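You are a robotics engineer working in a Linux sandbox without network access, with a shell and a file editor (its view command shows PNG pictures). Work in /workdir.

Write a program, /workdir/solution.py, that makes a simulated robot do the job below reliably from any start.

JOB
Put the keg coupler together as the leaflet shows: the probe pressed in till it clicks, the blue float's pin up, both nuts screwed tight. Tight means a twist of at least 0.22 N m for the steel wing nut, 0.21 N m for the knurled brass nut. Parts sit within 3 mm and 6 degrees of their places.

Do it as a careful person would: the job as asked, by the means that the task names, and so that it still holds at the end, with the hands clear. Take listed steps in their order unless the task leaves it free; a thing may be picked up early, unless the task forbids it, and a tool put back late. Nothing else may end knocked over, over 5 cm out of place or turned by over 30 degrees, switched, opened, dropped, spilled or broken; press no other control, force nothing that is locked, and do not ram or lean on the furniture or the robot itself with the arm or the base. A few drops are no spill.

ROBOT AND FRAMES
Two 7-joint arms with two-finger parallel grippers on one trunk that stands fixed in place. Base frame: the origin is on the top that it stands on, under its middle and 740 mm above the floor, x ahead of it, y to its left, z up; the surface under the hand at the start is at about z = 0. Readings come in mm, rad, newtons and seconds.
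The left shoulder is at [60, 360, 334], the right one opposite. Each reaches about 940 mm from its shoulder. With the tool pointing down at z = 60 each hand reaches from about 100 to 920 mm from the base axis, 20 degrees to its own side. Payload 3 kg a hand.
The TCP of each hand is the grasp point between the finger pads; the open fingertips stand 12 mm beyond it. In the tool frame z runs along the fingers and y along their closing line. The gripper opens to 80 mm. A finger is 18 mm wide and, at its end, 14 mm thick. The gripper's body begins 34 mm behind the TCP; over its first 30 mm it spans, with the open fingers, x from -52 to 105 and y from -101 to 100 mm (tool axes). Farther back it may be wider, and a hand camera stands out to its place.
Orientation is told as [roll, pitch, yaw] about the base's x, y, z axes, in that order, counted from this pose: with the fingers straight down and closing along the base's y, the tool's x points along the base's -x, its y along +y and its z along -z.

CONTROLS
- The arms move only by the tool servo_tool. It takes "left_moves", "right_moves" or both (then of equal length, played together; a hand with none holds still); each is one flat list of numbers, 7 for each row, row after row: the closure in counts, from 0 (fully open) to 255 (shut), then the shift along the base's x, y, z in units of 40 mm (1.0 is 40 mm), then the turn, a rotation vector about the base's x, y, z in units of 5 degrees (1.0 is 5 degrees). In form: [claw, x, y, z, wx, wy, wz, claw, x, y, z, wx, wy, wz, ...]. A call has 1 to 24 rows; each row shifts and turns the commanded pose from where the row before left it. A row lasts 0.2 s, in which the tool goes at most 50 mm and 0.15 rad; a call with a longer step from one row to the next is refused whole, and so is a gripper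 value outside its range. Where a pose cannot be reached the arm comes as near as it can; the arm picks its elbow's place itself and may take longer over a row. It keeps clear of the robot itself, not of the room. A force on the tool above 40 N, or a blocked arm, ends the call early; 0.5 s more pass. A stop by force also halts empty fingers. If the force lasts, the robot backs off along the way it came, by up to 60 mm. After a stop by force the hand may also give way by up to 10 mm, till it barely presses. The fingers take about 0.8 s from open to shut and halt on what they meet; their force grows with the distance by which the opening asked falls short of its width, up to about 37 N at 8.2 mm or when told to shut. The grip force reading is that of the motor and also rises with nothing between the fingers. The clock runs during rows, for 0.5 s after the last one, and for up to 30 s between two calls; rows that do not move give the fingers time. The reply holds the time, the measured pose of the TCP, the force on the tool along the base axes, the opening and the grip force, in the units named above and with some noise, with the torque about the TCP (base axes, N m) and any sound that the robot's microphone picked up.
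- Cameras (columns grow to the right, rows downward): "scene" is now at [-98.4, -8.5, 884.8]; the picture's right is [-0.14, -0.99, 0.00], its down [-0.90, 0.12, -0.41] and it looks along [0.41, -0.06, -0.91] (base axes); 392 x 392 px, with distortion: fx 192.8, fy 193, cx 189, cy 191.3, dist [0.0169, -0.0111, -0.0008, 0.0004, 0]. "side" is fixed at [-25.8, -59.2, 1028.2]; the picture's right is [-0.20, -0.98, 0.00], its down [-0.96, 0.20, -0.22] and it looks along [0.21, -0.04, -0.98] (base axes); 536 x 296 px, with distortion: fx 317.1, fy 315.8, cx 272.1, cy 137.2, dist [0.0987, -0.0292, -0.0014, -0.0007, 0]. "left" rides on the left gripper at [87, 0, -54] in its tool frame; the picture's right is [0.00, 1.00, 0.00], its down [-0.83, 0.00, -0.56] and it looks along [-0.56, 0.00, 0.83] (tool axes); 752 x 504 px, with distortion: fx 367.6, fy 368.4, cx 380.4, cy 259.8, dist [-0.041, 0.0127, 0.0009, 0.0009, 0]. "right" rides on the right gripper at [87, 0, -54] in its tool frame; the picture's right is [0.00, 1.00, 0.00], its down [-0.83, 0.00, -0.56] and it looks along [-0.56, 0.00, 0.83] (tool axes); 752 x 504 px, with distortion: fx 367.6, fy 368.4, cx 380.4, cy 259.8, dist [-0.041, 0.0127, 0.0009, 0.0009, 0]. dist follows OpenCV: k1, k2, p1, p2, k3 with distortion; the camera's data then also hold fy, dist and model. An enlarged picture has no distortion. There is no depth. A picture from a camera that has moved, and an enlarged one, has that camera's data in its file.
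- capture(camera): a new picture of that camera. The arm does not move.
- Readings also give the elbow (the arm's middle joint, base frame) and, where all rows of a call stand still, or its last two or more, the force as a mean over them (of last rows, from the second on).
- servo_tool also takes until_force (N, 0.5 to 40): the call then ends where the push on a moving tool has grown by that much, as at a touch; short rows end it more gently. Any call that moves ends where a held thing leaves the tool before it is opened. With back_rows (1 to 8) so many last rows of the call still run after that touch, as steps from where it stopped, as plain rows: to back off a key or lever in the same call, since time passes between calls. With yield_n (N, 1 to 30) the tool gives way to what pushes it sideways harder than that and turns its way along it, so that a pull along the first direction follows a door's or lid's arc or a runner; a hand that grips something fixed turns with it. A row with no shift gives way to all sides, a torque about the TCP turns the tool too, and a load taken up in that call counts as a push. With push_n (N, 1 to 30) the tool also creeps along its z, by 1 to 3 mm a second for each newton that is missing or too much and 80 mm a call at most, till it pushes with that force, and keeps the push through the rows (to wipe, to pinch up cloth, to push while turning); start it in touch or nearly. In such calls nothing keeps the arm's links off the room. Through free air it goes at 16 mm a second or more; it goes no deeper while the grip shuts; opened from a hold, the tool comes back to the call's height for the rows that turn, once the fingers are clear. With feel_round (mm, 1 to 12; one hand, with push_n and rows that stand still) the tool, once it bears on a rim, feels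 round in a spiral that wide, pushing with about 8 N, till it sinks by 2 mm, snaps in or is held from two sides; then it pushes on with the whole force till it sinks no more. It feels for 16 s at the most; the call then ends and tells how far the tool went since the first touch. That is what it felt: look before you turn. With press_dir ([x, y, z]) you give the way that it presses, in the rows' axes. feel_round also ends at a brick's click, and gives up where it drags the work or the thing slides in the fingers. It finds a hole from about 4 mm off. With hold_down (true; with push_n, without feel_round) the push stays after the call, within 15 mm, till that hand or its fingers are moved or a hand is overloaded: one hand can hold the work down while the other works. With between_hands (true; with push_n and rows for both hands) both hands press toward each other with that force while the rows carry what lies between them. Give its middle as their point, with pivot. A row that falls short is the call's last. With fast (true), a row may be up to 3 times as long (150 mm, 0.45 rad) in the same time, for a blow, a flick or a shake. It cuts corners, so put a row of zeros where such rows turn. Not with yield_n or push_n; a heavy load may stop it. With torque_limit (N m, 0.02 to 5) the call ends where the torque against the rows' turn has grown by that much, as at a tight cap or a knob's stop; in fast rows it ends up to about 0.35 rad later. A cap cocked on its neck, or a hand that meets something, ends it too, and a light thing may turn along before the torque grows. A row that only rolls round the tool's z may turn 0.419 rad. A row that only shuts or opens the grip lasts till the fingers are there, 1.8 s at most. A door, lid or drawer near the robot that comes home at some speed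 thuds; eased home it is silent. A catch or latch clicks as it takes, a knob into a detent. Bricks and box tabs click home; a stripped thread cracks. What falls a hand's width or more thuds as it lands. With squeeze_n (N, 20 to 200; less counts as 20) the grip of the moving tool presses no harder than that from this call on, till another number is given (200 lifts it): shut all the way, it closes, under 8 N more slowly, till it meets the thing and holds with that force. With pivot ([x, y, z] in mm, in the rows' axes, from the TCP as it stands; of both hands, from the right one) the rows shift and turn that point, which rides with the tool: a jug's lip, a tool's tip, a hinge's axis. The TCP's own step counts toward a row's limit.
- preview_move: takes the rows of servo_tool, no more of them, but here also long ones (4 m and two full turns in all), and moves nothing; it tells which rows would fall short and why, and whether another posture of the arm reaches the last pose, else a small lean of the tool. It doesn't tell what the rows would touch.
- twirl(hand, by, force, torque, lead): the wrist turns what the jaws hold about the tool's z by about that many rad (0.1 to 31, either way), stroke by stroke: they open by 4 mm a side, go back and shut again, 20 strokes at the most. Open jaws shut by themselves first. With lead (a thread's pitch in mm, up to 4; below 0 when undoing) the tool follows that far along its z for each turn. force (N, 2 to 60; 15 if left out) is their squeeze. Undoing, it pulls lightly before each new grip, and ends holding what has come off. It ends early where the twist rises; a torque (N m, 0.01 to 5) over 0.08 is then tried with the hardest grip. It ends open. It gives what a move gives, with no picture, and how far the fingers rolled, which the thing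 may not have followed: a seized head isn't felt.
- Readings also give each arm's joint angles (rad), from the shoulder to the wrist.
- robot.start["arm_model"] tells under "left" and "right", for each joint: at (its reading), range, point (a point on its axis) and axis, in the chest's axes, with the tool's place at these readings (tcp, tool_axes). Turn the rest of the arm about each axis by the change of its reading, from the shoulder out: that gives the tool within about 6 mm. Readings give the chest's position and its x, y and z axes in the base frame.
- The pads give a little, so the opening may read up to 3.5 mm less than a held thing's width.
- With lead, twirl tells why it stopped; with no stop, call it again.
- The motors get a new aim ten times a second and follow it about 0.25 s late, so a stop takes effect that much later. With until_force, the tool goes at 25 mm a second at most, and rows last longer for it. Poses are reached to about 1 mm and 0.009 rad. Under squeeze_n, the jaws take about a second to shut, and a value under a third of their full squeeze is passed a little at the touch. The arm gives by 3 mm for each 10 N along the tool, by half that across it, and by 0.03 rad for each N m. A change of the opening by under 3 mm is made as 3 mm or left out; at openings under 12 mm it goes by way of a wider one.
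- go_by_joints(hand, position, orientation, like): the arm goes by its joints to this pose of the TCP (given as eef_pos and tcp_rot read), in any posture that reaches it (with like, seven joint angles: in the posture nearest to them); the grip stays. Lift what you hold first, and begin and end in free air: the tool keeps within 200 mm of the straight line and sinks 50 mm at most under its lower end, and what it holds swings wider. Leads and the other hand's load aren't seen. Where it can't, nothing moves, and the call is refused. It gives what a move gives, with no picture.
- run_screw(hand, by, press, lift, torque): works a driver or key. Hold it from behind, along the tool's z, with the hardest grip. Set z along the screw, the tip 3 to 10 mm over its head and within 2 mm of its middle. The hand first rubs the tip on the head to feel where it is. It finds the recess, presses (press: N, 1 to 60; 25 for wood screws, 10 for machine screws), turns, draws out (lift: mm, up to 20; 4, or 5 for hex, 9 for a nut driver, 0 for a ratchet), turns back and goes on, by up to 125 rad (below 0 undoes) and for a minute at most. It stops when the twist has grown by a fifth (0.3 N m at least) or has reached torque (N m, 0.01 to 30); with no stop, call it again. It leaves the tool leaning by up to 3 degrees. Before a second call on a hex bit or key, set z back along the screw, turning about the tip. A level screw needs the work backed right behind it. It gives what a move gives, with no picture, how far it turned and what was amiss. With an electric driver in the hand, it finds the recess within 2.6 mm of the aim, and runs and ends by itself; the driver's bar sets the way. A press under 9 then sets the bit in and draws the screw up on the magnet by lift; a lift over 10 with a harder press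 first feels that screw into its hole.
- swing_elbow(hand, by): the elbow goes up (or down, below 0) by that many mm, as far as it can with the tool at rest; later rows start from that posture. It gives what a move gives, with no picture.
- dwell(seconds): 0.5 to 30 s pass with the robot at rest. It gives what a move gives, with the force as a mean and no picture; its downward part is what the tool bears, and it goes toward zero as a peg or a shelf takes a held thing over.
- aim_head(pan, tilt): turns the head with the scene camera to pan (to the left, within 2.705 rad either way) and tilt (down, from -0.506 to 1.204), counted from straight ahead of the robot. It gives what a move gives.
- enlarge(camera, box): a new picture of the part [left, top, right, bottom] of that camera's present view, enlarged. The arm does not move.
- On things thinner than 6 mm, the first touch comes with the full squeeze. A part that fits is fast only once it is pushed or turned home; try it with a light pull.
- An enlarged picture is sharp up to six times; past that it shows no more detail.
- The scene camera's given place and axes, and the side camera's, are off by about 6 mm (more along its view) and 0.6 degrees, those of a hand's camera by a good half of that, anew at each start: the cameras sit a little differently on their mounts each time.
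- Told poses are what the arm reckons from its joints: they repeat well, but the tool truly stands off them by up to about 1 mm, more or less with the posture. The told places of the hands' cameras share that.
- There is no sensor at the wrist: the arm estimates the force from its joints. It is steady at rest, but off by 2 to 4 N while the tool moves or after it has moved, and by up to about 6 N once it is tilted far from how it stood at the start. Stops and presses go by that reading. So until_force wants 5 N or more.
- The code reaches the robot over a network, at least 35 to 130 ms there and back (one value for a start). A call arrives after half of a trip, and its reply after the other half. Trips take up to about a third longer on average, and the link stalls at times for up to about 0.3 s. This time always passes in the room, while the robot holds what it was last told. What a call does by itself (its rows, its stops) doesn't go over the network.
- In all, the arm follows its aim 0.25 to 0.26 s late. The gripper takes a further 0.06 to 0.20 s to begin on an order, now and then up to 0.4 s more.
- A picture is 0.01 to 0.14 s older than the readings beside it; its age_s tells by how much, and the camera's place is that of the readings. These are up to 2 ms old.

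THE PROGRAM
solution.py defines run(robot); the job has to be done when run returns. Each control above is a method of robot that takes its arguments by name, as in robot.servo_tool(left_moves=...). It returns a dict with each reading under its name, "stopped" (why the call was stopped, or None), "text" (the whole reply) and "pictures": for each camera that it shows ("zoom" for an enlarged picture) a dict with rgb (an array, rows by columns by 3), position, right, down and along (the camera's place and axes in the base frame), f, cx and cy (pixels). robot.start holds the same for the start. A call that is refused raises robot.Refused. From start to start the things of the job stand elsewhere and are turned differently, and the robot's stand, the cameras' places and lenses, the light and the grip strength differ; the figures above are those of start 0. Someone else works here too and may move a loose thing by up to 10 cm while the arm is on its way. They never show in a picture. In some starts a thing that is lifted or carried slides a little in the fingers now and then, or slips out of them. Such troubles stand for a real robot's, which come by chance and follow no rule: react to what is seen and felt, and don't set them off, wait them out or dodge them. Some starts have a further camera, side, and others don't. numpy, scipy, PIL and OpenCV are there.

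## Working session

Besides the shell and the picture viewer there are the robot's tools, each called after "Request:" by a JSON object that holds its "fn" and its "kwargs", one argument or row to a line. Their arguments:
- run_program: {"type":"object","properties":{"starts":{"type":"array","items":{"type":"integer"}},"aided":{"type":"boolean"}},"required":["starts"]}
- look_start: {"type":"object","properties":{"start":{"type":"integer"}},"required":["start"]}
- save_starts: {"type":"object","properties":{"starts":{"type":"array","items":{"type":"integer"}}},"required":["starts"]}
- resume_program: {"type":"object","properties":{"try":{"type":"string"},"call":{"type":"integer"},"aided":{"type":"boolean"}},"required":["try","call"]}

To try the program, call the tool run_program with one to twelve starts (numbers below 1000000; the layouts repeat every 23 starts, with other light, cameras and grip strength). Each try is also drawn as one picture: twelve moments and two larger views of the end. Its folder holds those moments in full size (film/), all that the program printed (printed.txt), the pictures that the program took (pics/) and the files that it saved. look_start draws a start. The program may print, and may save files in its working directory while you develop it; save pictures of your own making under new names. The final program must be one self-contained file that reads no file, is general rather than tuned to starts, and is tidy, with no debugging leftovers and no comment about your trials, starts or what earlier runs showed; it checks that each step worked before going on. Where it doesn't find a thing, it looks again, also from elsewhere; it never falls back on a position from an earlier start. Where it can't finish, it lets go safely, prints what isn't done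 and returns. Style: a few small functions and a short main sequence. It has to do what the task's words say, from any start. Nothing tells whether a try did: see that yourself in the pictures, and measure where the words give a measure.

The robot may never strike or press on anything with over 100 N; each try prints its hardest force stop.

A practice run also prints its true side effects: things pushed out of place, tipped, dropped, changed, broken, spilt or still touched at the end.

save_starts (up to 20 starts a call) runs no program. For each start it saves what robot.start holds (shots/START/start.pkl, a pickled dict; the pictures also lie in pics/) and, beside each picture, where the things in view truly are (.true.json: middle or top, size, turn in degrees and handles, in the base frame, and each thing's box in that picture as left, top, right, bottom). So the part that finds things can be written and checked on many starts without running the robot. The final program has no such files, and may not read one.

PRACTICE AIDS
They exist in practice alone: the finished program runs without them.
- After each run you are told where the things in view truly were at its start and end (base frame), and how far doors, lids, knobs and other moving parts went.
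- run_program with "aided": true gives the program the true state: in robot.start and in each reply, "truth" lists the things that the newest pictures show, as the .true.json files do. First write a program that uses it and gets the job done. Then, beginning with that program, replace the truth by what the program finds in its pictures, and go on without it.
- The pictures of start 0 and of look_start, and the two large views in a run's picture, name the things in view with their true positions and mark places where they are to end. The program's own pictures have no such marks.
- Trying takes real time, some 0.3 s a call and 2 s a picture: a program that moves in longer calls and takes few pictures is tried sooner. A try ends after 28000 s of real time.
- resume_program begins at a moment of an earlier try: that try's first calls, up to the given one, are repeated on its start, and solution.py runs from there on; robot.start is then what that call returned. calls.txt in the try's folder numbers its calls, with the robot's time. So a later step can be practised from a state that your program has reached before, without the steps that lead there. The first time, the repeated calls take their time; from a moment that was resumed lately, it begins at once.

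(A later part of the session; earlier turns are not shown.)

```bash
cd /workdir/dev; cat p5.py; cat x_log.py; cat x_res.py; cat res mk ed.py
```

```text
# ---------------------------------------------------------------- the job

PITCH = 1.81                                                # of both threads
TIGHT = 0.27                                                # N m, with a margin over what the nuts need
SEATED = np.diag([1.5, 1.5, 1.5, 0.05, 0.05, 0.05])         # how far a fitted part's pose may be off
FEELERS = np.vstack([0 * UP, *(r * spokes(np.array([0, 3, 1, 4, 2, 5]) * np.pi / 3 + r) for r in (1.2, 2.3))])


class Job(Bench):
    """The steps of the assembly."""

    def seat(self, part):
        """The pose at which a part comes to rest on its base."""
        base = SEATS[part].base
        return pose([*base.crown.middle(self.places[base])[:2], SEATS[part].height])

    def take(self, part):
        """Grips a part and lifts it; gives the hand."""
        for _ in range(3):
            planned, (hand, way) = self.places[part], self.approach(self.plan_to_take(part))
            T, score = locate(part, planned, self.examine(hand, part, planned, 8), 8)
            if score < 0.3:
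                del self.places[part]
                raise Trouble("it is not where it was")
            T = self.places[part] = spun(T, planned, 0.01 if part.round else 180)
            above, near, tool = tools = T @ np.linalg.inv(planned) @ way.tools
            if np.abs(tools - way.tools).max() < 6 and hand_gaps(tools, way.width, self.things(part)).min() > 0:
                break
        else:
            raise Trouble("its place is unclear")
        del self.places[part]
        hand.servo(near, rests=1)
        for back in (8, 0):
            if hand.servo(tool @ pose(-back * UP), step=4, rests=1, until_force=10):
                break
        if np.linalg.norm((tool - hand.tool)[:3, 3]) > 4:
            raise Trouble("something is in the way of the fingers")
        hand.open(way.thickness - 2.5 if part.soft else 0)
        hand.part, hand.bias = part, None
        hand.grip = np.linalg.inv(hand.tool) @ turned(T, way.turn, apply(tool, part.depth * UP))
        hand.servo(shifted(hand.tool, 5 * UP), step=5)
        hand.servo(shifted(above, 5 * UP), rests=1)
        self.check_grip(hand)
        return hand

    def check_grip(self, hand):
        """Measures how the part sits between the fingers now.

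        One view tells distance badly, so that is taken over from before the grip and only its changes count.
        """
        part, before, across = hand.part, hand.tool @ hand.grip, np.arange(-8, 8.1)
        view, axes = hand.look(part.middle(before), part.size + 5), hand.tool[:3, :3].T
        starts = [hand.tool @ pose(rotation=turn([0, 1, 0], degrees)) @ hand.grip for degrees in range(-24, 25, 3)]
        starts = search(part, starts, lattice(across, [0], across) @ axes, [view], 1)[:4]
        T, score = best_fit(part, [before, *starts], [view], np.diag([2, 1, 2, 0.04, 0.1, 0.05]) @ np.kron(np.eye(2), axes))
        if score < 0.25 or not hand.holds():
            raise Trouble("it is not properly in the fingers")
        ray = unit(part.middle(T) - view.eye)
        if hand.bias is None:
            hand.bias = np.clip((part.middle(T) - part.middle(before)) @ ray, -1.5, 1.5)
        hand.grip = np.linalg.inv(hand.tool) @ spun(shifted(T, -hand.bias * ray), before, 0.01 if part.round else 180)

    def let_go(self, hand, width):
        self.places[hand.part], hand.part = hand.tool @ hand.grip, None
        hand.open(width)
        hand.withdraw()

    def lay(self, hand):
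        """Lays the held part on the table, to be gripped anew."""
        part, (_, way) = hand.part, self.approach(self.plan([hand], self.ways_to_lay(hand)))
        hand.servo(way.tools[1], step=3, until_force=8)
        self.let_go(hand, way.width)
        if not any(abs(tilt_of(self.places[part]) - tilt) < 5 for tilt in part.tilts):
            del self.places[part]

    def put(self, hand):
        """Puts the held part in its seat; with a grip that does not allow this, it is laid down instead."""
        part, base = hand.part, SEATS[hand.part].base
        for _ in range(3):
            grip, plan = hand.grip, self.plan([hand], self.ways_to_put(hand, self.seat(part)))
            if plan[0] > 25:
                return self.lay(hand)
            _, way = self.approach(plan)
            if hand.tool[2, 2] < -0.8:
                self.check_base(hand, base)
            self.check_grip(hand)
            if np.abs(part.solid(hand.grip) - part.solid(grip)).max() < 3:
                break
        tool = spun(pose([*self.seat(part)[:2, 3], 0]), hand.tool @ hand.grip) @ np.linalg.inv(hand.grip)
        self.insert(hand, tool, self.places[base][2, 3] + base.length, (way.tools[-1] @ grip)[2, 3] - 3)
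        self.let_go(hand, way.width)

    def check_base(self, hand, base):
        """Measures the base again with the hand that is going to put something on it."""
        T = self.places[base]
        T, score = best_fit(base.crown, [T], self.examine(hand, base.crown, T, 6), SEATED)
        if score > 0.25 and np.linalg.norm(base.crown.middle(T) - base.crown.middle(self.places[base])) < 2.5:
            self.places[base] = T if base in PARTS else pose([*base.middle(T)[:2], 0])
        elif base in self.fitted:
            self.fitted.remove(base)
            raise Trouble("the %s under it has to be looked at again" % base.name)

    def insert(self, hand, tool, entry, depth):
        """Lowers the held part's foot past the entry height to the depth, feeling round where it does not go in."""
        for height in (entry + 12, entry + 6):
            hand.servo(shifted(tool, height * UP), rests=1)
        top = entry + 2
        for aside in FEELERS:
            hand.servo(shifted(tool, aside + top * UP), rests=1)
            for height in np.linspace(top, depth - 1, 2 + int((top - depth) / 12))[1:]:
                if hand.servo(shifted(tool, aside + height * UP), step=1.2, until_force=10):
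                    break
            top = (hand.tool @ hand.grip)[2, 3] + 2.5
            if top < depth + 4.5:
                return
            hand.servo(shifted(hand.tool, 2.5 * UP))
        raise Trouble("it does not go in")

    def sits(self, part, height):
        """Looks whether a part sits in its place with its foot at this height, and else where it is near by."""
        seat, crown, across = shifted(self.places[SEATS[part].socket], height * UP), part.crown, np.arange(-4, 4.1)
        self.places[part] = seat
        views = self.inspect(crown, seat)
        if part is FLOAT:
            return crown.painted(seat, views) > 0.15
        T = locate(crown, seat, views, 3)[0]
        starts = [T @ pose(rotation=turn(axis, tilt)) for axis in spokes(np.arange(8) * np.pi / 4) for tilt in (1, 7, 14, 22)]
        starts = search(crown, starts, lattice(across, across, across + 2), views, 1)[:4]
        self.places[part], score = T, _ = best_fit(crown, [T, *starts], views, SEATED, 1)
        if score < 0.3:
            del self.places[part]
        return score >= 0.3 and np.linalg.norm(crown.middle(T) - crown.middle(seat)) < 2.5 and tilt_of(T) < 5

    def mount(self, part):
        """Finds a part, puts it in its seat and sees that it is there."""
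        socket, base, height, _ = SEATS[part]
        if base in PARTS and base not in self.fitted:
            self.mount(base)
        for _ in range(4):
            if part not in self.places or socket not in self.places:
                self.survey()
            if part not in self.places:
                raise Trouble("it is not to be seen")
            if np.linalg.norm((self.places[part] - self.seat(part))[:3, 3]) < 40:
                if self.sits(part, height):
                    return self.fitted.append(part)
                if part.soft and part in self.places:
                    self.push(part, 10)
                    if self.sits(part, height):
                        return self.fitted.append(part)
            if part in self.places:
                self.put(self.take(part))
        raise Trouble("it does not stay in its place")

    def push(self, part, force):
        """Pushes down on a part with the shut fingers; tells whether it clicked."""
        top = np.r_[self.seat(part)[:2, 3], part.solid(self.places[part])[:, 2].max()]
        ways = [Way(0, [pose(top + up * UP, pointing(yaw)) for up in (45, 15)], 0) for yaw in range(0, 360, 20)]
        hand, way = self.approach(self.plan(self.hands, ways, part))
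        hand.servo(way.tools[1], rests=1)
        hand.servo(shifted(way.tools[1], -18 * UP), step=0.8, until_force=force)
        clicked = "snap" in hand.text or "click" in hand.text
        hand.withdraw()
        return clicked

    def press(self, part):
        """Presses a part in till it clicks."""
        if not (self.push(part, 26) or self.push(part, 32)):
            raise Trouble("it does not click")
        if not self.sits(part, SEATS[part].home):
            raise Trouble("it is not home")

    def tighten(self, nut):
        """Screws a nut down, stroke by stroke, till it is tight."""
        T, home = self.places[nut], SEATS[nut].home
        centre, width = self.places[SEATS[nut].socket][:3, 3] + (home + nut.length + 3.5) * UP, 44 if nut.round else 76
        ways = [Way(400 / stroke, [pose(centre + 45 * UP, pointing(yaw))] +
                    [pose(centre, pointing(yaw - share * stroke)) for share in np.linspace(0, 1, 9)], width, turn=stroke)
                for yaw in range(0, 360, 10) for stroke in ((180, 120, 90, 60, 40) if nut.round else (180,))]
        hand, way = self.approach(self.plan(self.hands, ways, nut))
        start, twists = way.tools[1], [0, 0, 0]
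        angle = 0 if nut.round else (np.degrees(np.arctan2(*(start[:3, 0] @ T[:3, :2])[::-1])) - 15) % 180
        if hand.servo(start, step=5, until_force=10):
            raise Trouble("something is in the way of the fingers")
        for _ in range(int(2400 / way.turn)):
            for stop in (way.turn / 2, angle):
                hand.servo(start @ pose(rotation=turn(UP, stop)), rests=1)
            hand.open(0)
            while angle < way.turn and np.mean(twists[-4:]) < TIGHT:
                angle = min(angle + (6 if max(twists[-2:]) > 0.15 else 30), way.turn)
                blocked = hand.servo(start @ pose(angle / 360 * PITCH * UP, turn(UP, angle)), torque_limit=0.7)
                twists.append(0.7 if blocked else hand.twist)
            hand.open(width)
            if np.mean(twists[-4:]) >= TIGHT:
                break
            angle = 0
        hand.withdraw()
        if not self.sits(nut, home) or np.mean(twists[-4:]) < TIGHT:
            self.places.setdefault(nut, T)
            raise Trouble("it is not tight")

    def recover(self):
        """Gets the hands empty and out of narrow places."""
        for hand in self.hands:
            hand.servo(rests=2)
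            if hand.part and not hand.holds():
                hand.part = None
            if not hand.part and hand.holds():
                hand.open(min(hand.width + 12, 80))
            hand.withdraw()
            if hand.part:
                self.lay(hand)

    def attempt(self, step, *parts):
        """Tries a step till it works; tells whether it did."""
        for _ in range(6):
            try:
                self.recover()
                step(*parts)
                return True
            except (Trouble, self.robot.Refused) as trouble:
                print(step.__name__, *(part.name for part in parts), "-", trouble)
        return False

    def finish(self):
        for hand in self.hands:
            self.park(hand)


def run(robot):
    job = Job(robot)
    steps = [(job.mount, PROBE), (job.press, PROBE), (job.mount, FLOAT), (job.mount, SEAL), (job.mount, STEEL_TAIL),
             (job.mount, WING_NUT), (job.tighten, WING_NUT), (job.mount, VALVE), (job.mount, BRASS_TAIL),
             (job.mount, BRASS_NUT), (job.tighten, BRASS_NUT)]
    job.attempt(job.prepare)
    while steps and job.attempt(*steps[0]):
        del steps[0]
    job.attempt(job.finish)
    print("Not done: " + ", ".join(step.__name__ + " " + part.name for step, part in steps) if steps else "Done.")


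import pickle,time,os,sys
np.set_printoptions(precision=2,suppress=True,linewidth=200)
LOG=[]; NOTES=[]; STATE={'calls':0,'t':0,'job':None,'truth':None}
NAMES={v:k for k,v in list(globals().items()) if isinstance(v,Shape)}; NAMES.update({HOLDERS[0]:'H0',HOLDERS[1]:'H1'})
SH={v:k for k,v in NAMES.items()}
for _p in PARTS:
    if _p.crown is not _p: NAMES[_p.crown]=NAMES[_p]+'.crown'
def note(*a):
    f=lambda v: NAMES.get(v,'?') if isinstance(v,Shape) else v.name[0].upper() if isinstance(v,Hand) else (f'{v[:3,3].round(1)}{v[:3,2].round(2)}' if isinstance(v,np.ndarray) and v.shape==(4,4) else (round(float(v),2) if isinstance(v,(float,np.floating)) else v))
    open('notes.txt','a').write('[%d c%d] %s\n'%(len(LOG),STATE['calls'],' '.join(str(f(v)) for v in a)))
    NOTES.append((len(LOG),[NAMES.get(v) if isinstance(v,Shape) else v.name if isinstance(v,Hand) else v for v in a]))
class Spy:
    def __init__(s,robot): s.robot=robot; s.start=robot.start; s.Refused=robot.Refused
    def __getattr__(s,n):
        def call(**k):
            who=[]; f=sys._getframe(1)
            while f and len(who)<7:
                if f.f_code.co_name not in ('w','servo','picture','<listcomp>'): who.append(f.f_code.co_name)
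                f=f.f_back
            who='<'.join(who[:3])
            try: r=getattr(s.robot,n)(**k)
            except s.Refused as e: note('REFUSED',n,who,e); raise
            STATE['calls']+=1
            if r.get('truth') and n in('capture','enlarge'): STATE['truth']=r['truth']
            if 'time_s' in r and n not in ('capture','enlarge'):
                h=k.get('hand') or ('left' if 'left_moves' in k else 'right'); STATE['t']=r['time_s']
                ex=[l for l in r['text'].split('\n') if not l.startswith(('left','right','time_s','chest','head','stops so far'))]
                open('moves.txt','a').write('c%d %.0f %s %s %s w%s F%s Mz%s %s\n'%(STATE['calls'],r['time_s'],who,h[0],r[h+'_eef_pos'],r[h+'_width'],r[h+'_wrist_force'],r[h+'_moment'][2],' | '.join(ex)[:200]))
                ex=[l for l in ex if 'asked' not in l and l.strip()]
                if ex: note('EVENT',who,' | '.join(ex)[:220])
            return r
        return call
_picture=Hand.picture
def picture(self,box=None):
    c=_picture(self,box)
    LOG.append(dict(c,rgb=cv2.imencode('.jpg',c['rgb'],[cv2.IMWRITE_JPEG_QUALITY,97,cv2.IMWRITE_JPEG_SAMPLING_FACTOR,cv2.IMWRITE_JPEG_SAMPLING_FACTOR_444])[1],cam=self.name,box=box,tool=self.tool.copy(),width=self.width,mount=self.mount.copy(),truth=STATE['truth']))
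    return c
Hand.picture=picture
_look=Hand.look
def look(self,*a,**k):
    v=_look(self,*a,**k); v.entry=LOG[-1]; return v
Hand.look=look
KEY=dict(zip(PARTS,['probe','float','seal','steel hose','wing','valve','brass hose','brass nut']))
def truth(shape,T):
    p=SH.get(NAMES[shape].split('.')[0])
    for t in (STATE['truth'] or []) if p in KEY else []:
        if KEY[p] in t['name'] and 'centre' in t: return 'err%s tilt%d'%((p.middle(T)-t['centre']).round(1),t['tilt'])
    return ''
def logged(fn,tag):
    def w(shape,T0,views,*a):
        T,share=fn(shape,T0,views,*a); f=sys._getframe(1); who=f.f_code.co_name
        if who=='<genexpr>': who=f.f_back.f_code.co_name
        if who in ('locate','settle','calibrate') or shape not in NAMES: return T,share
        if who=='find_part' and len(views)>1 or who=='sits' and tag=='loc': return T,share
        if isinstance(T0,list): T0=T0[0]
        for v in views:
            if hasattr(v,'entry'): v.entry.setdefault('fits',[]).append((NAMES[shape],T,share,who))
        if who=='check_grip': STATE['shares'].append(round(share,2))
        else: note(who,tag,shape,T,'d%s'%(shape.middle(T)-shape.middle(T0)).round(1),'v%d'%len(views),share,'p%.2f'%shape.painted(T,views),truth(shape,T))
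        return T,share
    return w
best_fit=logged(best_fit,'fit'); locate=logged(locate,'loc')
def wrap(cls,name):
    def deco(g):
        f=getattr(cls,name)
        def w(self,*a,**k): return g(f,self,*a,**k)
        w.__name__=name; setattr(cls,name,w)
    return deco
@wrap(Job,'check_grip')
def w(f,b,h):
    G=h.grip; STATE['shares']=[]
    try: f(b,h)
    finally: note('grip',h.part,h,h.grip,'d%s'%(h.part.middle(h.grip)-h.part.middle(G)).round(1),'bias',h.bias,'w',h.width,[float(x) for x in STATE['shares']],truth(h.part,h.tool@h.grip))
@wrap(Bench,'approach')
def w(f,b,plan):
    who=sys._getframe(2).f_code.co_name
    if who!='inspect' or plan[0]>6: note('plan',who,plan[1],plan[0],*([plan[2].tools[-1],'w',plan[2].width,'t',plan[2].turn] if plan[1] else []))
    return f(b,plan)
@wrap(Job,'insert')
def w(f,b,h,tool,entry,depth):
    c=STATE['calls']
    try: f(b,h,tool,entry,depth)
    finally: note('insert',h.part,'entry',entry,'depth',depth,'off',(h.tool-tool)[:2,3].round(1),'foot',(h.tool@h.grip)[2,3],'calls',STATE['calls']-c)
@wrap(Job,'sits')
def w(f,b,p,z):
    r=f(b,p,z)
    if not r: note('NOT SEATED',p)
    return r
@wrap(Job,'recover')
def w(f,b):
    e=sys._getframe(2).f_locals; STATE['job']=b
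    note('STEP' if e['_']==0 else 'RETRY',e['step'].__name__,*e['parts'],'t',STATE['t'])
    pickle.dump(state(b),open('c%d.pkl'%STATE['calls'],'wb'))
    return f(b)
_painted=Shape.painted
def painted(self,T,views):
    r=_painted(self,T,views)
    if self is FLOAT.crown:
        note('float',r)
        for v in views: v.entry.setdefault('fits',[]).append(('FLOAT.crown',T,r,'sits'))
    return r
Shape.painted=painted
_ti=Trouble.__init__
def ti(self,*a): note('TROUBLE',*a); _ti(self,*a)
Trouble.__init__=ti
def state(b):
    return dict(lens={h.name:dict(h.lens,rgb=0) for h in b.hands},places={NAMES[k]:v for k,v in b.places.items()},fitted=[NAMES[k] for k in b.fitted],
        hands=[dict(mount=h.mount,opening=h.opening,part=NAMES.get(h.part),grip=h.grip,bias=h.bias,refuge=h.refuge) for h in b.hands])
def restore(b,path):
    d=pickle.load(open('/workdir/runs/'+path,'rb'))
    b.places={SH[k]:v for k,v in d['places'].items()}; b.fitted=[SH[k] for k in d['fitted']]
    for h,e in zip(b.hands,d['hands']):
        h.__dict__.update(e); h.part=SH.get(h.part); h.lens=d['lens'][h.name]
_run=run
def run(robot):
    t=time.time()
    try: _run(Spy(robot))
    finally:
        note('END real',time.time()-t,'cpu',time.process_time(),'robot',STATE['t'])
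        pickle.dump(dict(state(STATE['job']),log=LOG,notes=NOTES,truth=robot.start.get('truth')),open('log.pkl','wb'))
@wrap(Job,'__init__')
def w(f,b,robot):
    f(b,robot); restore(b,RESUME[0])
@wrap(Job,'attempt')
def w(f,b,step,*parts):
    if RESUME[1]:
        if (step.__name__,*[NAMES[p] for p in parts])!=RESUME[1]: return True
        RESUME[1]=None
    return f(b,step,*parts)
#!/bin/sh
# res RUN CALL STEP PART
cd /workdir/dev; d=$(cd ../runs; ls -d $1*); echo "RESUME=['$d/c$2.pkl',('$3','$4')]" > /tmp/res.py; shift 4; ./mk x_log.py /tmp/res.py x_res.py "$@"
#!/bin/sh
cd /workdir/dev; cat p1.py p2.py p2b.py p3.py p4.py p5.py "$@" > /workdir/solution.py; python3 -m pyflakes /workdir/solution.py 2>/dev/null; python3 -m py_compile /workdir/solution.py
def sub(f,*pairs):
    f='/workdir/dev/'+f; s=open(f).read()
    for a,b in pairs:
        assert s.count(a)==1,(f,a,s.count(a))
        s=s.replace(a,b)
    open(f,'w').write(s)
def between(f,a,b,new):
    f='/workdir/dev/'+f; s=open(f).read(); i=s.index(a); j=s.index(b,i) if b else len(s)
    open(f,'w').write(s[:i]+new+s[j:])
```

```bash
cd /workdir/runs/025_start5; ls; cat notes.txt | cut -c1-220 | head -90
```

```text
c0.pkl
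c151.pkl
c245.pkl
c262.pkl
c301.pkl
c337.pkl
c37.pkl
c374.pkl
c416.pkl
c451.pkl
c454.pkl
c79.pkl
c89.pkl
calls.txt
film
film.png
log.pkl
moves.txt
notes.txt
pics
printed.txt
solution.py
[0 c0] STEP mount SEAL t 0
[0 c2] plan take R 1.73 [216.1 144.3  39.7][ 0.  0. -1.] w 32.0 t 0.0
[2 c10] take loc SEAL [216.3 143.6  25.6][0. 0. 1.] d[ 0.2 -0.6 -0. ] v2 0.37 p0.88 err[ 0.3 -0.4  0.1] tilt0
[3 c17] grip SEAL R [ 0.  -0.1 14.2][-0.03  0.   -1.  ] d[ 0.  -0.2  0. ] bias 0.98 w 17.3 [0.54] err[ 0.  -0.   0.2] tilt0
[3 c17] plan put R 4.55 [330.1 -50.3 140.2][-0.02  0.02 -1.  ] w 27.3 t 0
[5 c23] check_base fit PROBE.crown [329.7 -50.   40.6][ 0. -0.  1.] d[ 0.1 -0.1  0. ] v2 0.5 p0.78 err[-0.1 -0.   0.6] tilt0
[6 c24] grip SEAL R [-0.  -0.1 14.2][-0.03 -0.   -1.  ] d[-0. -0.  0.] bias 0.98 w 17.3 [0.6] err[-0.   0.1 -0. ] tilt2
[6 c28] insert SEAL entry 124.63 depth 123.0 off [0.4 0.2] foot 122.67 calls 4
[8 c37] sits fit SEAL [330.5 -49.8 122.2][-0.04  0.01  1.  ] d[-0.   0.   0.2] v2 0.45 p0.69 err[0.4 0.2 0.7] tilt0
[8 c37] STEP mount STEEL_TAIL t 285.9
[8 c40] plan take L 1.71 [ 314.2 -278.8   54.8][ 0.  0. -1.] w 24.0 t 0.0
[10 c52] take loc STEEL_TAIL [ 313.7 -279.7   21.5][0. 0. 1.] d[-0.4 -0.9 -0.3] v2 0.53 p0.71 err[-0.3  0.3  0.5] tilt0
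[11 c59] grip STEEL_TAIL L [-0.1 -0.1 32.8][ 0.  0. -1.] d[-0.2  0.7 -0.3] bias -0.05 w 9.0 [0.6] err[-0.8  0.7  0.8] tilt0
[11 c59] plan put L 0.36 [330.4 -49.7 158.8][ 0. -0. -1.] w 19.0 t 0
[13 c65] check_base fit SEAL [330.  -49.3 122.1][-0.01 -0.04  1.  ] d[-0.4  0.3 -0.1] v2 0.42 p0.53 err[-0.   0.6  0.6] tilt0
[14 c66] grip STEEL_TAIL L [-0.1 -0.  32.8][ 0. -0. -1.] d[ 0.  0. -0.] bias -0.05 w 9.0 [0.55] err[0.1 0.1 0.5] tilt0
[14 c70] insert STEEL_TAIL entry 127.07 depth 123.0 off [-0.4 -0.2] foot 123.28 calls 4
[16 c79] sits fit STEEL_TAIL.crown [329.6 -49.5 123. ][-0. -0.  1.] d[ 0.  0. -0.] v2 0.43 p0.37 err[-0.4  0.4  1. ] tilt0
[16 c79] STEP mount WING_NUT t 347.9
[16 c81] plan take L 3.18 [476.6 119.1  17.5][ 0.  0. -1.] w 44.0 t 0.0
[18 c89] take loc WING_NUT [476.8 118.4  -0.5][0. 0. 1.] d[ 0.2 -0.7  0.1] v2 0.29 p0.72 err[ 0.8 -0.6 -1.4] tilt0
[18 c89] TROUBLE it is not where it was
[18 c89] RETRY mount WING_NUT t 364.0
[23 c103] find_part loc WING_NUT [477.6 119.5  -0.5][0. 0. 1.] d[1.3 0.5 0. ] v1 0.6 p0.89 err[ 1.6  0.5 -1.5] tilt0
[24 c104] find_part loc VALVE [178.3 -28.1   0. ][0. 0. 1.] d[ 0.2  1.  -0. ] v1 0.77 p0.88 err[0.3 0.9 0. ] tilt0
[25 c105] find_part loc BRASS_TAIL [ 323.  -327.6   21.3][0. 0. 1.] d[ 0.5  1.  -0. ] v1 0.64 p0.69 err[1.  1.4 1.1] tilt0
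[26 c106] find_part loc BRASS_NUT [ 451.  -255.    -0.5][0. 0. 1.] d[0.7 1.4 0. ] v1 0.49 p0.35 err[ 1.   1.  -0.5] tilt0
[26 c106] plan take R 3.3 [476.4 119.4  17.4][ 0.17  0.01 -0.98] w 44.0 t 0.0
[27 c113] take loc WING_NUT [475.5 118.7  -0.4][0. 0. 1.] d[-2.1 -0.8  0.1] v1 0.6 p0.90 err[-0.5 -0.3 -1.4] tilt0
[28 c120] grip WING_NUT R [-2.  -0.  17.9][ 0.17 -0.   -0.99] d[-0.1  0.3 -0.2] bias -1.44 w 29.4 [0.49] err[-0.5  0.1 -1.2] tilt0
[28 c120] plan put R 2.07 [329.5 -48.5 142. ][ 0.   -0.17 -0.99] w 39.4 t 0
[30 c128] check_base fit STEEL_TAIL.crown [329.8 -49.4 123.6][ 0. -0.  1.] d[0.2 0.1 0.6] v2 0.4 p0.48 err[-0.2  0.6  1.6] tilt0
[31 c129] grip WING_NUT R [-2.  -0.  17.9][ 0.17 -0.   -0.99] d[ 0.  -0.  -0.1] bias -1.44 w 29.4 [0.51] err[-0.   0.5 -1.7] tilt0
[31 c137] insert WING_NUT entry 167.63 depth 121.0 off [0.5 0.3] foot 120.95 calls 8
[33 c151] sits fit WING_NUT [329.7 -49.9 121.4][ 0. -0.  1.] d[0.  0.1 0.1] v2 0.46 p0.72 err[-0.3  0.1 -0.6] tilt0
[33 c151] STEP tighten WING_NUT t 473.2
[33 c153] plan tighten L 7.91 [330.  -50.2 136.5][ 0.  0. -1.] w 76 t 180
[35 c245] sits fit WING_NUT [329.7 -49.7 116.1][ 0. -0.  1.] d[0.1 0.1 0.3] v2 0.45 p0.74 err[-0.2  0.3 -0.9] tilt0
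[35 c245] STEP mount VALVE t 648.8
[35 c247] plan take L 2.6 [178.3 -28.1  26.5][ 0.  0. -1.] w 33.0 t 0.0
[37 c255] take loc VALVE [177.5 -28.5   0.1][0. 0. 1.] d[-0.7 -0.4  0.1] v2 0.4 p0.85 err[-0.5  0.5  0.1] tilt0
[38 c262] TROUBLE it is not properly in the fingers
[38 c262] grip VALVE L [ 0.   0.2 26.5][ 0.  0. -1.] d[0. 0. 0.] bias None w 16.6 [0.38] err[-0.3  0.7 -0.6] tilt1
[38 c262] RETRY mount VALVE t 673.4
[43 c280] find_part loc VALVE [177.9 -27.9   0.1][0. 0. 1.] d[0.6 1.  0. ] v1 0.76 p0.90 err[-0.1  1.1  0.1] tilt0
[44 c281] find_part loc BRASS_TAIL [ 322.3 -328.4   20.6][0. 0. 1.] d[ 0.4  1.1 -0. ] v1 0.63 p0.60 err[0.3 0.6 0.3] tilt0
[45 c282] find_part loc BRASS_NUT [ 450.3 -255.7   -0.6][0. 0. 1.] d[0.6 1.1 0. ] v1 0.64 p0.59 err[ 0.3  0.3 -0.5] tilt0
[45 c282] plan take L 2.89 [177.9 -27.9  26.6][ 0.  0. -1.] w 33.0 t 0.0
[47 c294] take loc VALVE [177.9 -28.9   0.2][0. 0. 1.] d[-0.  -1.   0.1] v2 0.43 p0.77 err[-0.1  0.1  0.2] tilt0
[48 c301] TROUBLE it is not properly in the fingers
[48 c301] grip VALVE L [ 0.2 -0.1 26.4][-0.  0. -1.] d[0. 0. 0.] bias None w 16.6 [0.42] err[-0.3 -0.2 -0. ] tilt1
[48 c301] RETRY mount VALVE t 738.8
[53 c317] find_part loc VALVE [177.9 -26.8   0. ][0. 0. 1.] d[-1.8  1.   0. ] v1 0.76 p0.87 err[-0.1  1.2  0. ] tilt0
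[54 c318] find_part loc BRASS_TAIL [ 322.3 -328.1   21.3][0. 0. 1.] d[ 0.7  0.7 -0. ] v1 0.64 p0.75 err[0.3 0.9 1. ] tilt0
[55 c319] find_part loc BRASS_NUT [ 450.7 -255.2   -0.6][0. 0. 1.] d[1.  0.8 0. ] v1 0.51 p0.42 err[ 0.7  0.8 -0.5] tilt0
[55 c319] plan take L 3.0 [177.9 -26.8  26.5][ 0.  0. -1.] w 33.0 t 0.0
[57 c330] take loc VALVE [177.8 -27.8   0.2][0. 0. 1.] d[-0.1 -1.   0.2] v2 0.58 p0.76 err[-0.2  0.2  0.2] tilt0
[58 c337] TROUBLE it is not properly in the fingers
[58 c337] grip VALVE L [ 0.2 -0.3 26.1][ 0.01  0.   -1.  ] d[0. 0. 0.] bias None w 15.7 [0.26] err[-0.4  0.7  0.2] tilt1
[58 c337] RETRY mount VALVE t 791.6
[63 c353] find_part loc VALVE [178.  -24.8   0.1][0. 0. 1.] d[0.3 0.7 0. ] v1 0.74 p0.86 err[-0.   1.2  0.1] tilt0
[64 c354] find_part loc BRASS_TAIL [ 322.1 -328.7   19.8][0. 0. 1.] d[0.5 0.7 0. ] v1 0.59 p0.60 err[ 0.1  0.3 -0.5] tilt0
[65 c355] find_part loc BRASS_NUT [ 450.1 -255.6   -0.6][0. 0. 1.] d[0.8 0.7 0.1] v1 0.59 p0.48 err[ 0.1  0.4 -0.5] tilt0
[65 c355] plan take L 2.86 [178.  -24.8  26.6][ 0.  0. -1.] w 33.0 t 0.0
[67 c367] take loc VALVE [178.1 -25.7   0.3][0. 0. 1.] d[ 0.1 -0.9  0.2] v2 0.64 p0.83 err[0.1 0.3 0.3] tilt0
[68 c374] TROUBLE it is not properly in the fingers
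[68 c374] grip VALVE L [-0.1  0.6 26.4][-0.   -0.01 -1.  ] d[0. 0. 0.] bias None w 16.6 [0.38] err[ 0.2 -0.1  0.5] tilt1
[68 c374] RETRY mount VALVE t 846.7
[73 c390] find_part loc VALVE [179.  -24.1  -0. ][0. 0. 1.] d[ 0.8  0.5 -0. ] v1 0.75 p0.82 err[ 1.   0.9 -0. ] tilt0
[74 c391] find_part loc BRASS_TAIL [ 322.4 -333.6   21.2][0. 0. 1.] d[ 0.9 -4.3 -0. ] v1 0.02 p0.09 err[ 0.4 -4.6  0.9] tilt0
[75 c392] find_part loc BRASS_TAIL [232.3 241.9  20.9][0. 0. 1.] d[-0.3 -3.4 -0. ] v1 0.01 p0.00 err[-89.7 570.9   0.6] tilt0
[76 c393] find_part loc BRASS_TAIL [ 473.  -242.6   10.7][-0.69 -0.71 -0.17] d[ 5.1  4.1 -0.3] v1 0.12 p0.38 err[138.1  73.2 -31.5] tilt0
[77 c394] find_part loc BRASS_TAIL [ 468.1 -247.3   10.1][-0.58 -0.8  -0.15] d[ 2.1 -2.3 -0.5] v1 0.12 p0.41 err[135.2  66.7 -31.7] tilt0
[78 c395] find_part loc BRASS_TAIL [ 445.2 -246.3   37.5][ 0.  0. -1.] d[ 5.6  2.6 -0. ] v1 0.09 p0.37 err[123.2  82.7 -20.3] tilt0
[79 c396] find_part loc BRASS_TAIL [ 439.2 -248.8   37.5][ 0. -0. -1.] d[-0.3  0.4 -0. ] v1 0.09 p0.34 err[117.2  80.2 -20.3] tilt0
[80 c397] find_part loc BRASS_TAIL [395.8  29.8  11.5][-0.99 -0.02 -0.16] d[0.4 1.  0. ] v1 0.07 p0.16 err[ 55.3 358.5 -30.6] tilt0
[81 c398] find_part loc BRASS_TAIL [281.1 -91.6  12.4][-0.98 -0.   -0.18] d[-0.1 -0.3  1.8] v1 0.14 p0.17 err[-59.3 237.4 -30. ] tilt0
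[82 c399] find_part loc BRASS_NUT [ 452.7 -255.6   -0.6][0. 0. 1.] d[2.7 1.1 0. ] v1 0.47 p0.37 err[ 2.7  0.4 -0.5] tilt0
[82 c399] plan take L 2.94 [179.  -24.1  26.5][ 0.  0. -1.] w 33.0 t 0.0
[84 c409] take loc VALVE [177.6 -25.1   0.1][0. 0. 1.] d[-1.5 -0.9  0.1] v2 0.4 p0.79 err[-0.4 -0.1  0.1] tilt0
[85 c416] TROUBLE it is not properly in the fingers
[85 c416] grip VALVE L [-0.1 -0.5 26.9][ 0.  0. -1.] d[0. 0. 0.] bias None w 15.4 [0.24] err[-0.6  0.3 -0.5] tilt1
[85 c416] RETRY mount VALVE t 941.4
[90 c432] find_part loc VALVE [181.   -0.4  -0. ][0. 0. 1.] d[0.5 1.  0. ] v1 0.33 p0.83 err[ 2.  10.6  4. ] tilt66
[91 c433] find_part loc VALVE [181.   -0.5   0. ][0. 0. 1.] d[0.5 1.  0. ] v1 0.31 p0.83 err[ 2.  10.5  4. ] tilt66
[92 c434] find_part loc VALVE [179.9  -7.8  20. ][ 0. -0. -1.] d[2.4 0.  0. ] v1 0.21 p0.82 err[0.9 3.2 4. ] tilt66
[93 c435] find_part loc VALVE [180.   -7.7  20. ][ 0. -0. -1.] d[ 2.3  0.4 -0. ] v1 0.21 p0.81 err[1.  3.3 4. ] tilt66
[94 c436] find_part loc VALVE [179.4 -19.8   3.4][-0.    0.91  0.41] d[ 0.1  0.4 -0.6] v1 0.6 p0.75 err[0.3 0.3 1.5] tilt66
[95 c437] find_part loc BRASS_TAIL [ 323.6 -327.7   21.1][0. 0. 1.] d[ 1.6  1.4 -0. ] v1 0.63 p0.67 err[1.6 1.3 0.9] tilt0
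[96 c438] find_part loc BRASS_NUT [ 451.6 -254.9   -0.5][0. 0. 1.] d[1.7 2.3 0. ] v1 0.47 p0.33 err[ 1.6  1.1 -0.5] tilt0
```

```bash
cd /workdir/runs/025_start5; grep tighten moves.txt | cut -c1-150 | awk '{print $1,$2,$5,$6,$7,$8,$9,$10,$11,$12,$13,$14,$15,$16}' | tail -75
```

```text
c163 499 [329.7, -49.9, 136.1] w28.8 F[-3.9, 3.3, 3.6] Mz0.1    
c164 501 [329.7, -49.8, 135.9] w28.8 F[-6.9, 6.6, 4.4] Mz0.08    
c165 502 [329.7, -49.7, 135.7] w28.8 F[-6.7, 6.6, 5.2] Mz0.06    
c166 504 [329.8, -49.7, 135.6] w28.8 F[-9.8, 10.1, 7.0] Mz0.04    
c167 506 [329.7, -49.7, 135.7] w76.2 F[-0.4, -0.3, 1.9] Mz0.03    
c168 509 [332.4, -52.4, 136.5] w76.2 F[-1.2, -0.1, 0.6] Mz-0.01    
c169 513 [329.5, -49.7, 136.8] w76.2 F[0.4, -0.2, 1.6] Mz-0.02    
c170 514 [330.0, -50.3, 136.8] w28.8 F[-0.4, -0.7, 1.8] Mz-0.02    
c171 516 [329.7, -50.4, 136.7] w28.8 F[0.2, 0.6, 4.8] Mz-0.05    
c172 518 [329.6, -50.4, 136.5] w28.8 F[-3.5, 1.0, 5.7] Mz0.1    
c173 519 [329.6, -50.2, 136.4] w28.8 F[-4.7, 1.1, 5.0] Mz0.0    
c174 521 [329.6, -49.7, 136.4] w28.8 F[-7.8, 2.8, 9.2] Mz-0.06    
c175 523 [329.6, -49.5, 136.2] w28.8 F[-7.8, 3.4, 9.3] Mz0.08    
c176 524 [329.8, -49.5, 136.0] w28.8 F[-11.8, 9.4, 10.7] Mz-0.1    
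c177 526 [329.7, -49.4, 136.0] w75.5 F[-1.1, 0.1, 0.9] Mz-0.07    
c178 530 [332.3, -52.3, 133.8] w75.5 F[-1.0, 0.4, 1.3] Mz-0.03    
c179 533 [329.4, -49.9, 136.3] w75.5 F[1.1, 0.5, 1.4] Mz-0.11    
c180 535 [329.5, -49.8, 136.3] w28.8 F[1.4, 0.8, 1.5] Mz-0.09    
c181 537 [329.8, -49.9, 136.1] w28.8 F[-4.1, 4.2, 2.6] Mz0.06    
c182 538 [329.8, -49.8, 136.0] w28.8 F[-0.2, 1.7, 2.8] Mz-0.11    
c183 540 [329.8, -50.0, 135.8] w28.8 F[-0.4, 5.6, 0.7] Mz0.05    
c184 542 [329.9, -49.9, 135.7] w28.8 F[0.6, 3.7, 0.8] Mz-0.09    
c185 543 [329.9, -50.0, 135.6] w28.8 F[0.0, 5.3, 1.4] Mz-0.07    
c186 545 [329.9, -50.1, 135.4] w28.8 F[-1.2, 6.5, 1.7] Mz0.06    
c187 547 [329.9, -50.2, 135.4] w76.2 F[-0.6, 0.2, 1.5] Mz0.03    
c188 550 [330.3, -51.7, 137.9] w76.2 F[-0.7, -1.5, 1.0] Mz-0.02    
c189 554 [330.4, -51.0, 136.0] w76.2 F[-0.5, 0.2, 1.9] Mz0.04    
c190 555 [330.4, -51.0, 136.0] w28.8 F[-0.3, 0.3, 2.1] Mz0.07    
c191 557 [329.9, -50.9, 136.0] w28.8 F[0.5, -4.2, 1.7] Mz0.04    
c192 558 [329.1, -50.8, 135.8] w28.8 F[-1.0, -7.0, 1.6] Mz0.15    
c193 559 [329.1, -50.7, 135.8] w28.8 F[-3.2, -8.1, 0.8] Mz-0.05    
c194 560 [329.0, -50.6, 135.7] w28.5 F[-3.9, -9.4, 0.9] Mz0.02    
c195 562 [328.8, -50.1, 135.7] w28.8 F[-7.6, -11.6, 2.2] Mz-0.02    
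c196 564 [328.8, -49.5, 135.6] w28.8 F[-10.7, -9.1, 2.8] Mz0.01    
c197 565 [329.2, -49.1, 135.5] w28.8 F[-13.0, -3.7, 0.7] Mz0.07    
c198 566 [329.6, -48.9, 135.3] w28.8 F[-14.8, -2.0, 1.8] Mz-0.03    
c199 568 [329.5, -48.9, 135.2] w75.8 F[-0.9, -1.0, 1.7] Mz-0.01    
c200 572 [335.6, -49.9, 139.0] w75.8 F[0.1, -0.9, 0.8] Mz-0.02    
c201 575 [330.5, -50.7, 136.4] w75.8 F[-1.2, -0.1, 1.4] Mz-0.05    
c202 577 [330.4, -50.8, 136.4] w28.8 F[-2.1, -0.7, 1.7] Mz-0.04    
c203 579 [329.8, -50.9, 136.3] w28.8 F[-0.1, -3.6, 1.3] Mz-0.07    
c204 580 [329.4, -50.6, 136.2] w28.8 F[-1.9, -5.2, 1.8] Mz-0.01    
c205 582 [329.1, -50.2, 136.0] w28.8 F[-3.2, -5.7, 0.9] Mz0.05    
c206 584 [329.0, -49.8, 135.9] w28.8 F[-8.1, -4.6, 1.9] Mz0.07    
c207 585 [329.2, -49.3, 135.9] w28.8 F[-9.0, -2.5, 1.2] Mz0.05    
c208 587 [329.6, -49.1, 135.7] w28.8 F[-11.6, 5.2, 3.6] Mz-0.02    
c209 589 [329.6, -48.9, 135.6] w75.8 F[-0.1, -0.2, 1.3] Mz0.0    
c210 592 [333.9, -51.3, 137.3] w75.8 F[-0.1, -0.2, 0.4] Mz-0.01    
c211 596 [329.6, -50.2, 136.1] w75.8 F[0.1, -0.6, 1.2] Mz0.1    
c212 598 [329.9, -50.0, 136.0] w28.8 F[1.3, 0.7, 1.2] Mz0.15    
c213 599 [329.9, -50.1, 135.9] w28.8 F[-0.1, 4.4, -0.1] Mz-0.01    
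c214 601 [329.9, -49.9, 135.8] w28.8 F[0.1, -0.1, 0.6] Mz0.0    
c215 603 [329.8, -50.0, 135.6] w28.8 F[-0.4, 2.9, 1.1] Mz-0.03    
c216 604 [329.8, -49.9, 135.6] w28.8 F[0.3, 3.5, 1.4] Mz0.04    
c217 606 [329.9, -49.9, 135.4] w28.8 F[0.9, 4.8, 0.9] Mz0.02    
c218 608 [329.9, -49.9, 135.3] w28.8 F[1.0, 6.1, 1.7] Mz0.16    
c219 610 [330.1, -50.1, 135.5] w75.8 F[1.1, -0.7, 1.9] Mz0.13    
c220 613 [330.0, -51.8, 139.0] w75.8 F[0.5, 0.5, 0.6] Mz0.04    
c221 617 [330.0, -50.8, 136.3] w75.8 F[-1.4, -0.7, 1.5] Mz0.01    
c222 619 [330.3, -50.6, 136.4] w28.5 F[1.7, -0.9, 1.3] Mz-0.04    
c223 620 [330.3, -50.6, 136.3] w28.5 F[2.4, -1.1, 1.9] Mz0.02    
c224 620 [330.1, -50.6, 136.3] w28.5 F[4.6, -4.0, 1.2] Mz-0.03    
c225 622 [329.8, -48.9, 136.1] w29.1 F[5.4, -1.6, 2.5] Mz0.35    
c226 623 [329.8, -49.6, 136.2] w29.4 F[3.1, 1.1, 2.0] Mz0.24    
c227 624 [329.7, -50.8, 136.3] w29.4 F[3.8, 0.9, 1.4] Mz0.18    
c228 625 [329.5, -50.9, 136.3] w28.8 F[0.0, 0.1, 1.5] Mz-0.01    
c229 626 [329.8, -49.9, 136.2] w28.8 F[-1.7, 0.9, 1.6] Mz0.3    
c230 626 [330.1, -49.4, 136.4] w29.1 F[-0.1, 0.4, 1.6] Mz0.41    
c231 627 [329.4, -50.6, 136.0] w29.4 F[-3.3, 2.8, 1.8] Mz0.18    
c232 628 [329.8, -50.2, 136.0] w29.4 F[-3.2, 2.2, 4.2] Mz0.11    
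c233 629 [329.7, -50.1, 135.9] w29.1 F[-1.8, 0.6, 1.8] Mz0.05    
c234 631 [330.1, -49.9, 135.9] w29.1 F[-0.6, 1.0, 1.9] Mz0.06 stopped in row 4
c235 632 [330.1, -49.8, 135.9] w28.5 F[-0.7, 0.1, 1.3] Mz0.03 stopped in row 2
c236 633 [330.2, -49.8, 135.9] w76.2 F[-0.3, 0.3, 1.5] Mz0.03    
c237 635 [330.0, -50.0, 181.7] w76.2 F[-0.2, 0.7, 0.7] Mz-0.11    
```

```bash
cd /workdir/runs/025_start5; sed -n '370,392p' calls.txt | cut -c1-260; cat printed.txt | tail; grep -n "stopped" moves.txt | cut -c1-250 | head -20
```

```text
370 622.0 s servo_tool
371 623.0 s servo_tool
372 623.8 s servo_tool
373 624.7 s servo_tool
374 625.5 s servo_tool
375 626.4 s servo_tool
376 627.2 s servo_tool
377 628.2 s servo_tool
378 629.1 s servo_tool
379 630.7 s servo_tool
380 631.8 s servo_tool
381 633.2 s servo_tool
382 635.1 s servo_tool
383 636.8 s servo_tool
384 639.4 s go_by_joints
385 641.4 s go_by_joints
386 642.5 s servo_tool
387 642.6 s enlarge
388 645.5 s servo_tool
389 645.7 s enlarge
390 648.8 s servo_tool
391 651.6 s servo_tool
392 652.7 s servo_tool
mount steel wing nut - it is not where it was
mount red valve - it is not properly in the fingers
mount red valve - it is not properly in the fingers
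mount red valve - it is not properly in the fingers
mount red valve - it is not properly in the fingers
mount red valve - it is not properly in the fingers
mount red valve - it is not properly in the fingers
finish - it found no way there; nothing moved
Not done: mount red valve, mount brass hose tail, mount knurled brass nut, tighten knurled brass nut
106:c137 448 insert<put<mount r [330.2, -48.0, 138.9] w29.4 F[-0.7, -1.0, 0.7] Mz0.16 stopped in row 8 (right hand): the force on the tool changed by as much as was asked; the commanded pose now lies on the row's line, as far along as the tool got
201:c234 631 tighten<attempt<run l [330.1, -49.9, 135.9] w29.1 F[-0.6, 1.0, 1.9] Mz0.06 stopped in row 4 (left hand): the torque grew by the amount asked; the commanded pose is now the measured one
202:c235 632 tighten<attempt<run l [330.1, -49.8, 135.9] w28.5 F[-0.7, 0.1, 1.3] Mz0.03 stopped in row 2 (left hand): the torque grew by the amount asked; the commanded pose is now the measured one
```

```bash
cd /workdir/dev; cat show.py logs.py sim.py base.py par; cat /tmp/e.py; ls ../runs
```

```text
# show.py run idx...  : montage of logged pictures with noted poses
exec(open('/workdir/dev/logs.py').read())
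log=runlog(sys.argv[1])['log']; raw='r' in sys.argv
ims=[]
for i in [int(a) for a in sys.argv[2:] if a!='r']:
    c=log[i]; best={}
    for n,T,sh,who in c.get('fits',[]):
        if n not in best or sh>=best[n][1] or who=='sits': best[n]=(T,sh)
    ims.append(draw(V(c),[(eval(n),T) for n,(T,_) in best.items() if not raw],1.3,text=str(i)))
mont(ims,min(len(ims),3 if len(ims)<=9 else 4),(600 if len(ims)<=6 else 500) if len(ims)<=9 else 420)
exec(open('/workdir/dev/base.py').read())
import glob
def runlog(r): return pickle.load(open(glob.glob('/workdir/runs/%s*'%r)[0]+'/log.pkl','rb'))
def V(c):
    c=dict(c,rgb=cv2.imdecode(c['rgb'],1)) if c['rgb'].ndim<3 else c
    return View(c,c['tool']@c['mount'],[apply(c['tool'],k) for k in finger_covers(c['width'])])
# offline stand-in robot for planning tests
exec(open('/workdir/dev/base.py').read()); exec(open('/workdir/dev/p4.py').read())
PO=pickle.load(open('/workdir/data/poses.pkl','rb'))
class FakeRobot:
    def __init__(s,k):
        import os
        s.start=pickle.load(open(f'/workdir/shots/{k}/start.pkl','rb'))
def bench(s):
    b=Bench(FakeRobot(s)); pl=pickle.load(open(f'/workdir/data/places{s}.pkl','rb')); tr=load(s)['truth']
    t=tr['leaflet']
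    b.places={COUPLER:pl['coupler'],POST:pl['post'],LEAFLET:pose([*t['centre'][:2],0],turn(UP,t['yaw']+90)),HOLDERS[0]:pl['h0'],HOLDERS[1]:pl['h1']}
    for p,n in zip(PARTS,['steel probe','blue check float','black seal','steel hose tail','steel wing nut','red gas valve','brass hose tail','knurled brass nut']):
        t=tr[n]; T=PO.get((s,n),pl.get(n))
        if T is None or abs(T[2,2])>0.95:
            T=pose(t['centre'],turn(UP,t['yaw'])@turn([1,0,0],180*(t['tilt']>120)))@pose(-(10 if p is WING_NUT else p.length/2)*UP)
        b.places[p]=T
    return b
import pickle,time,sys,numpy as np
sys.path.insert(0,'/workdir/dev')
from mont import mont
exec(''.join(open('/workdir/dev/'+f).read() for f in ('p1.py','p2.py','p2b.py','p3.py')))
np.set_printoptions(precision=2,suppress=True,linewidth=200)
def told(c):
    return pose(c['position'],Rotation.from_matrix(np.stack([c['right'],c['down'],c['along']],1)).as_matrix())
def load(s): return pickle.load(open(f'/workdir/data/{s}.pkl','rb'))
def get(d,cam,tag): return [c for c in d['log'] if c['cam']==cam and c['tag']==tag]
def draw(view,items,gain=1.0,scale=1,rot=True,text=None):
    im=np.clip((np.exp(view.logs)-20)[...,::-1]*gain,0,255).astype(np.uint8).copy()
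    if scale!=1: im=cv2.resize(im,None,fx=scale,fy=scale,interpolation=cv2.INTER_CUBIC)
    for k,(sh,T) in enumerate(items):
        for u,v in (view.project(sh.outline(T,view.eye)[0])+0.5)*scale-0.5:
            cv2.circle(im,(int(u*16),int(v*16)),14,[(0,255,0),(255,0,255),(255,255,0),(0,255,255)][k%4],-1,cv2.LINE_AA,4)
    if rot: im=im[::-1,::-1].copy()
    if text: cv2.putText(im,text,(5,22),0,0.7,(0,255,255),2)
    return im

FING=pickle.load(open('/workdir/data/fing.pkl','rb'))[1]
def view_of(s,c): return View(c,c['tool']@np.linalg.inv(FING[s,c['cam']])@CAMERA_MOUNT,[apply(c['tool'],k) for k in finger_covers(c['width'])])
#!/bin/bash
export OMP_NUM_THREADS=1; (python3 $1 0 2 4 6 8 10 12 14 16 18 20 22 > /tmp/a.txt 2>&1 &  python3 $1 1 3 5 7 9 11 13 15 17 19 21 > /tmp/b.txt 2>&1; wait); sort -n -s /tmp/a.txt /tmp/b.txt
exec(open('/workdir/dev/sim.py').read())
for s in map(int,sys.argv[1:]):
    b=bench(s); out=[]; t=time.time()
    b.places[BORE]=b.places[COUPLER]; b.places[PORT]=b.places[COUPLER]@pose([0,-60,0])
    for h in b.hands:
        h.tool=pose([260, 360 * h.side, 460], pointing(-45 * h.side)); h.q=h.postures(h.tool[None],MAST)[0][0]
    first=dict(b.places)
    for p in PARTS:
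        c,h,w,q=b.plan_to_take(p); n=p.name.split()[-1]; S=SEATS[p]; seat=shifted(b.places[S.socket],S.height*UP)
        if c>9 and p is not PROBE:
            keep=b.places; b.places=dict(first); n+='(early %.0f)'%b.plan_to_take(p)[0]; b.places=keep
        if h is None: out.append(n+' NONE')
        else:
            G=np.linalg.inv(w.tools[-1])@turned(b.places[p],w.turn,apply(w.tools[-1],p.depth*UP))
            lean=np.degrees(np.arctan2(G[0,2],-G[2,2]))
            gap=hand_gaps(w.tools,w.width,b.things(p)).min()
            del b.places[p]; h.part,h.grip,h.width=p,G,w.thickness-1
            c2,h2,w2,_=b.plan([h],b.ways_to_put(h,seat))
            put='put %.0f'%c2
            if h2 is None:
                c2,h2,w2,_=b.plan([h],b.ways_to_lay(h)); put='LAY %.0f'%c2
                if h2: put+=' t%d'%tilt_of(w2.tools[-1]@G)
            h.part=None
            if c>7 or c2>9 or p is PROBE: out.append('%s %.0f %s h%d l%d s%d w%d g%d %s'%(n,c,h.name[0],np.linalg.inv(G)[2,3],lean,w.turn,w.width-w.thickness,gap,put))
        b.places[p]=shifted(b.places[S.socket],(S.home or S.height)*UP)
    print(s,round(time.time()-t),' | '.join(out),flush=True)
002_start1
004_start0
005_start0
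006_start0
007_start0
008_start0
008_start9
009_start1
009_start10
009_start11
009_start12
009_start2
009_start3
009_start4
009_start5
009_start6
009_start7
009_start8
010_start13
010_start14
010_start15
010_start16
010_start17
010_start18
010_start19
010_start20
010_start21
010_start22
011_start5
012_start5
013_start5
014_start5
015_start5
016_start5
017_start5
018_start5
019_start5
020_start5
021_start5
022_start5
023_start5
024_start5
025_start5
```

```bash
cd /workdir/dev; OMP_NUM_THREADS=1 python3 show.py 025 37 57 84 16 17 35
```

```text
Traceback (most recent call last):
  File "/workdir/dev/show.py", line 3, in <module>
    log=runlog(sys.argv[1])['log']; raw='r' in sys.argv
        ~~~~~~^^^^^^^^^^^^^
  File "<string>", line 3, in runlog
AttributeError: Can't get attribute 'Refused' on <module '__main__' from '/workdir/dev/show.py'>
```

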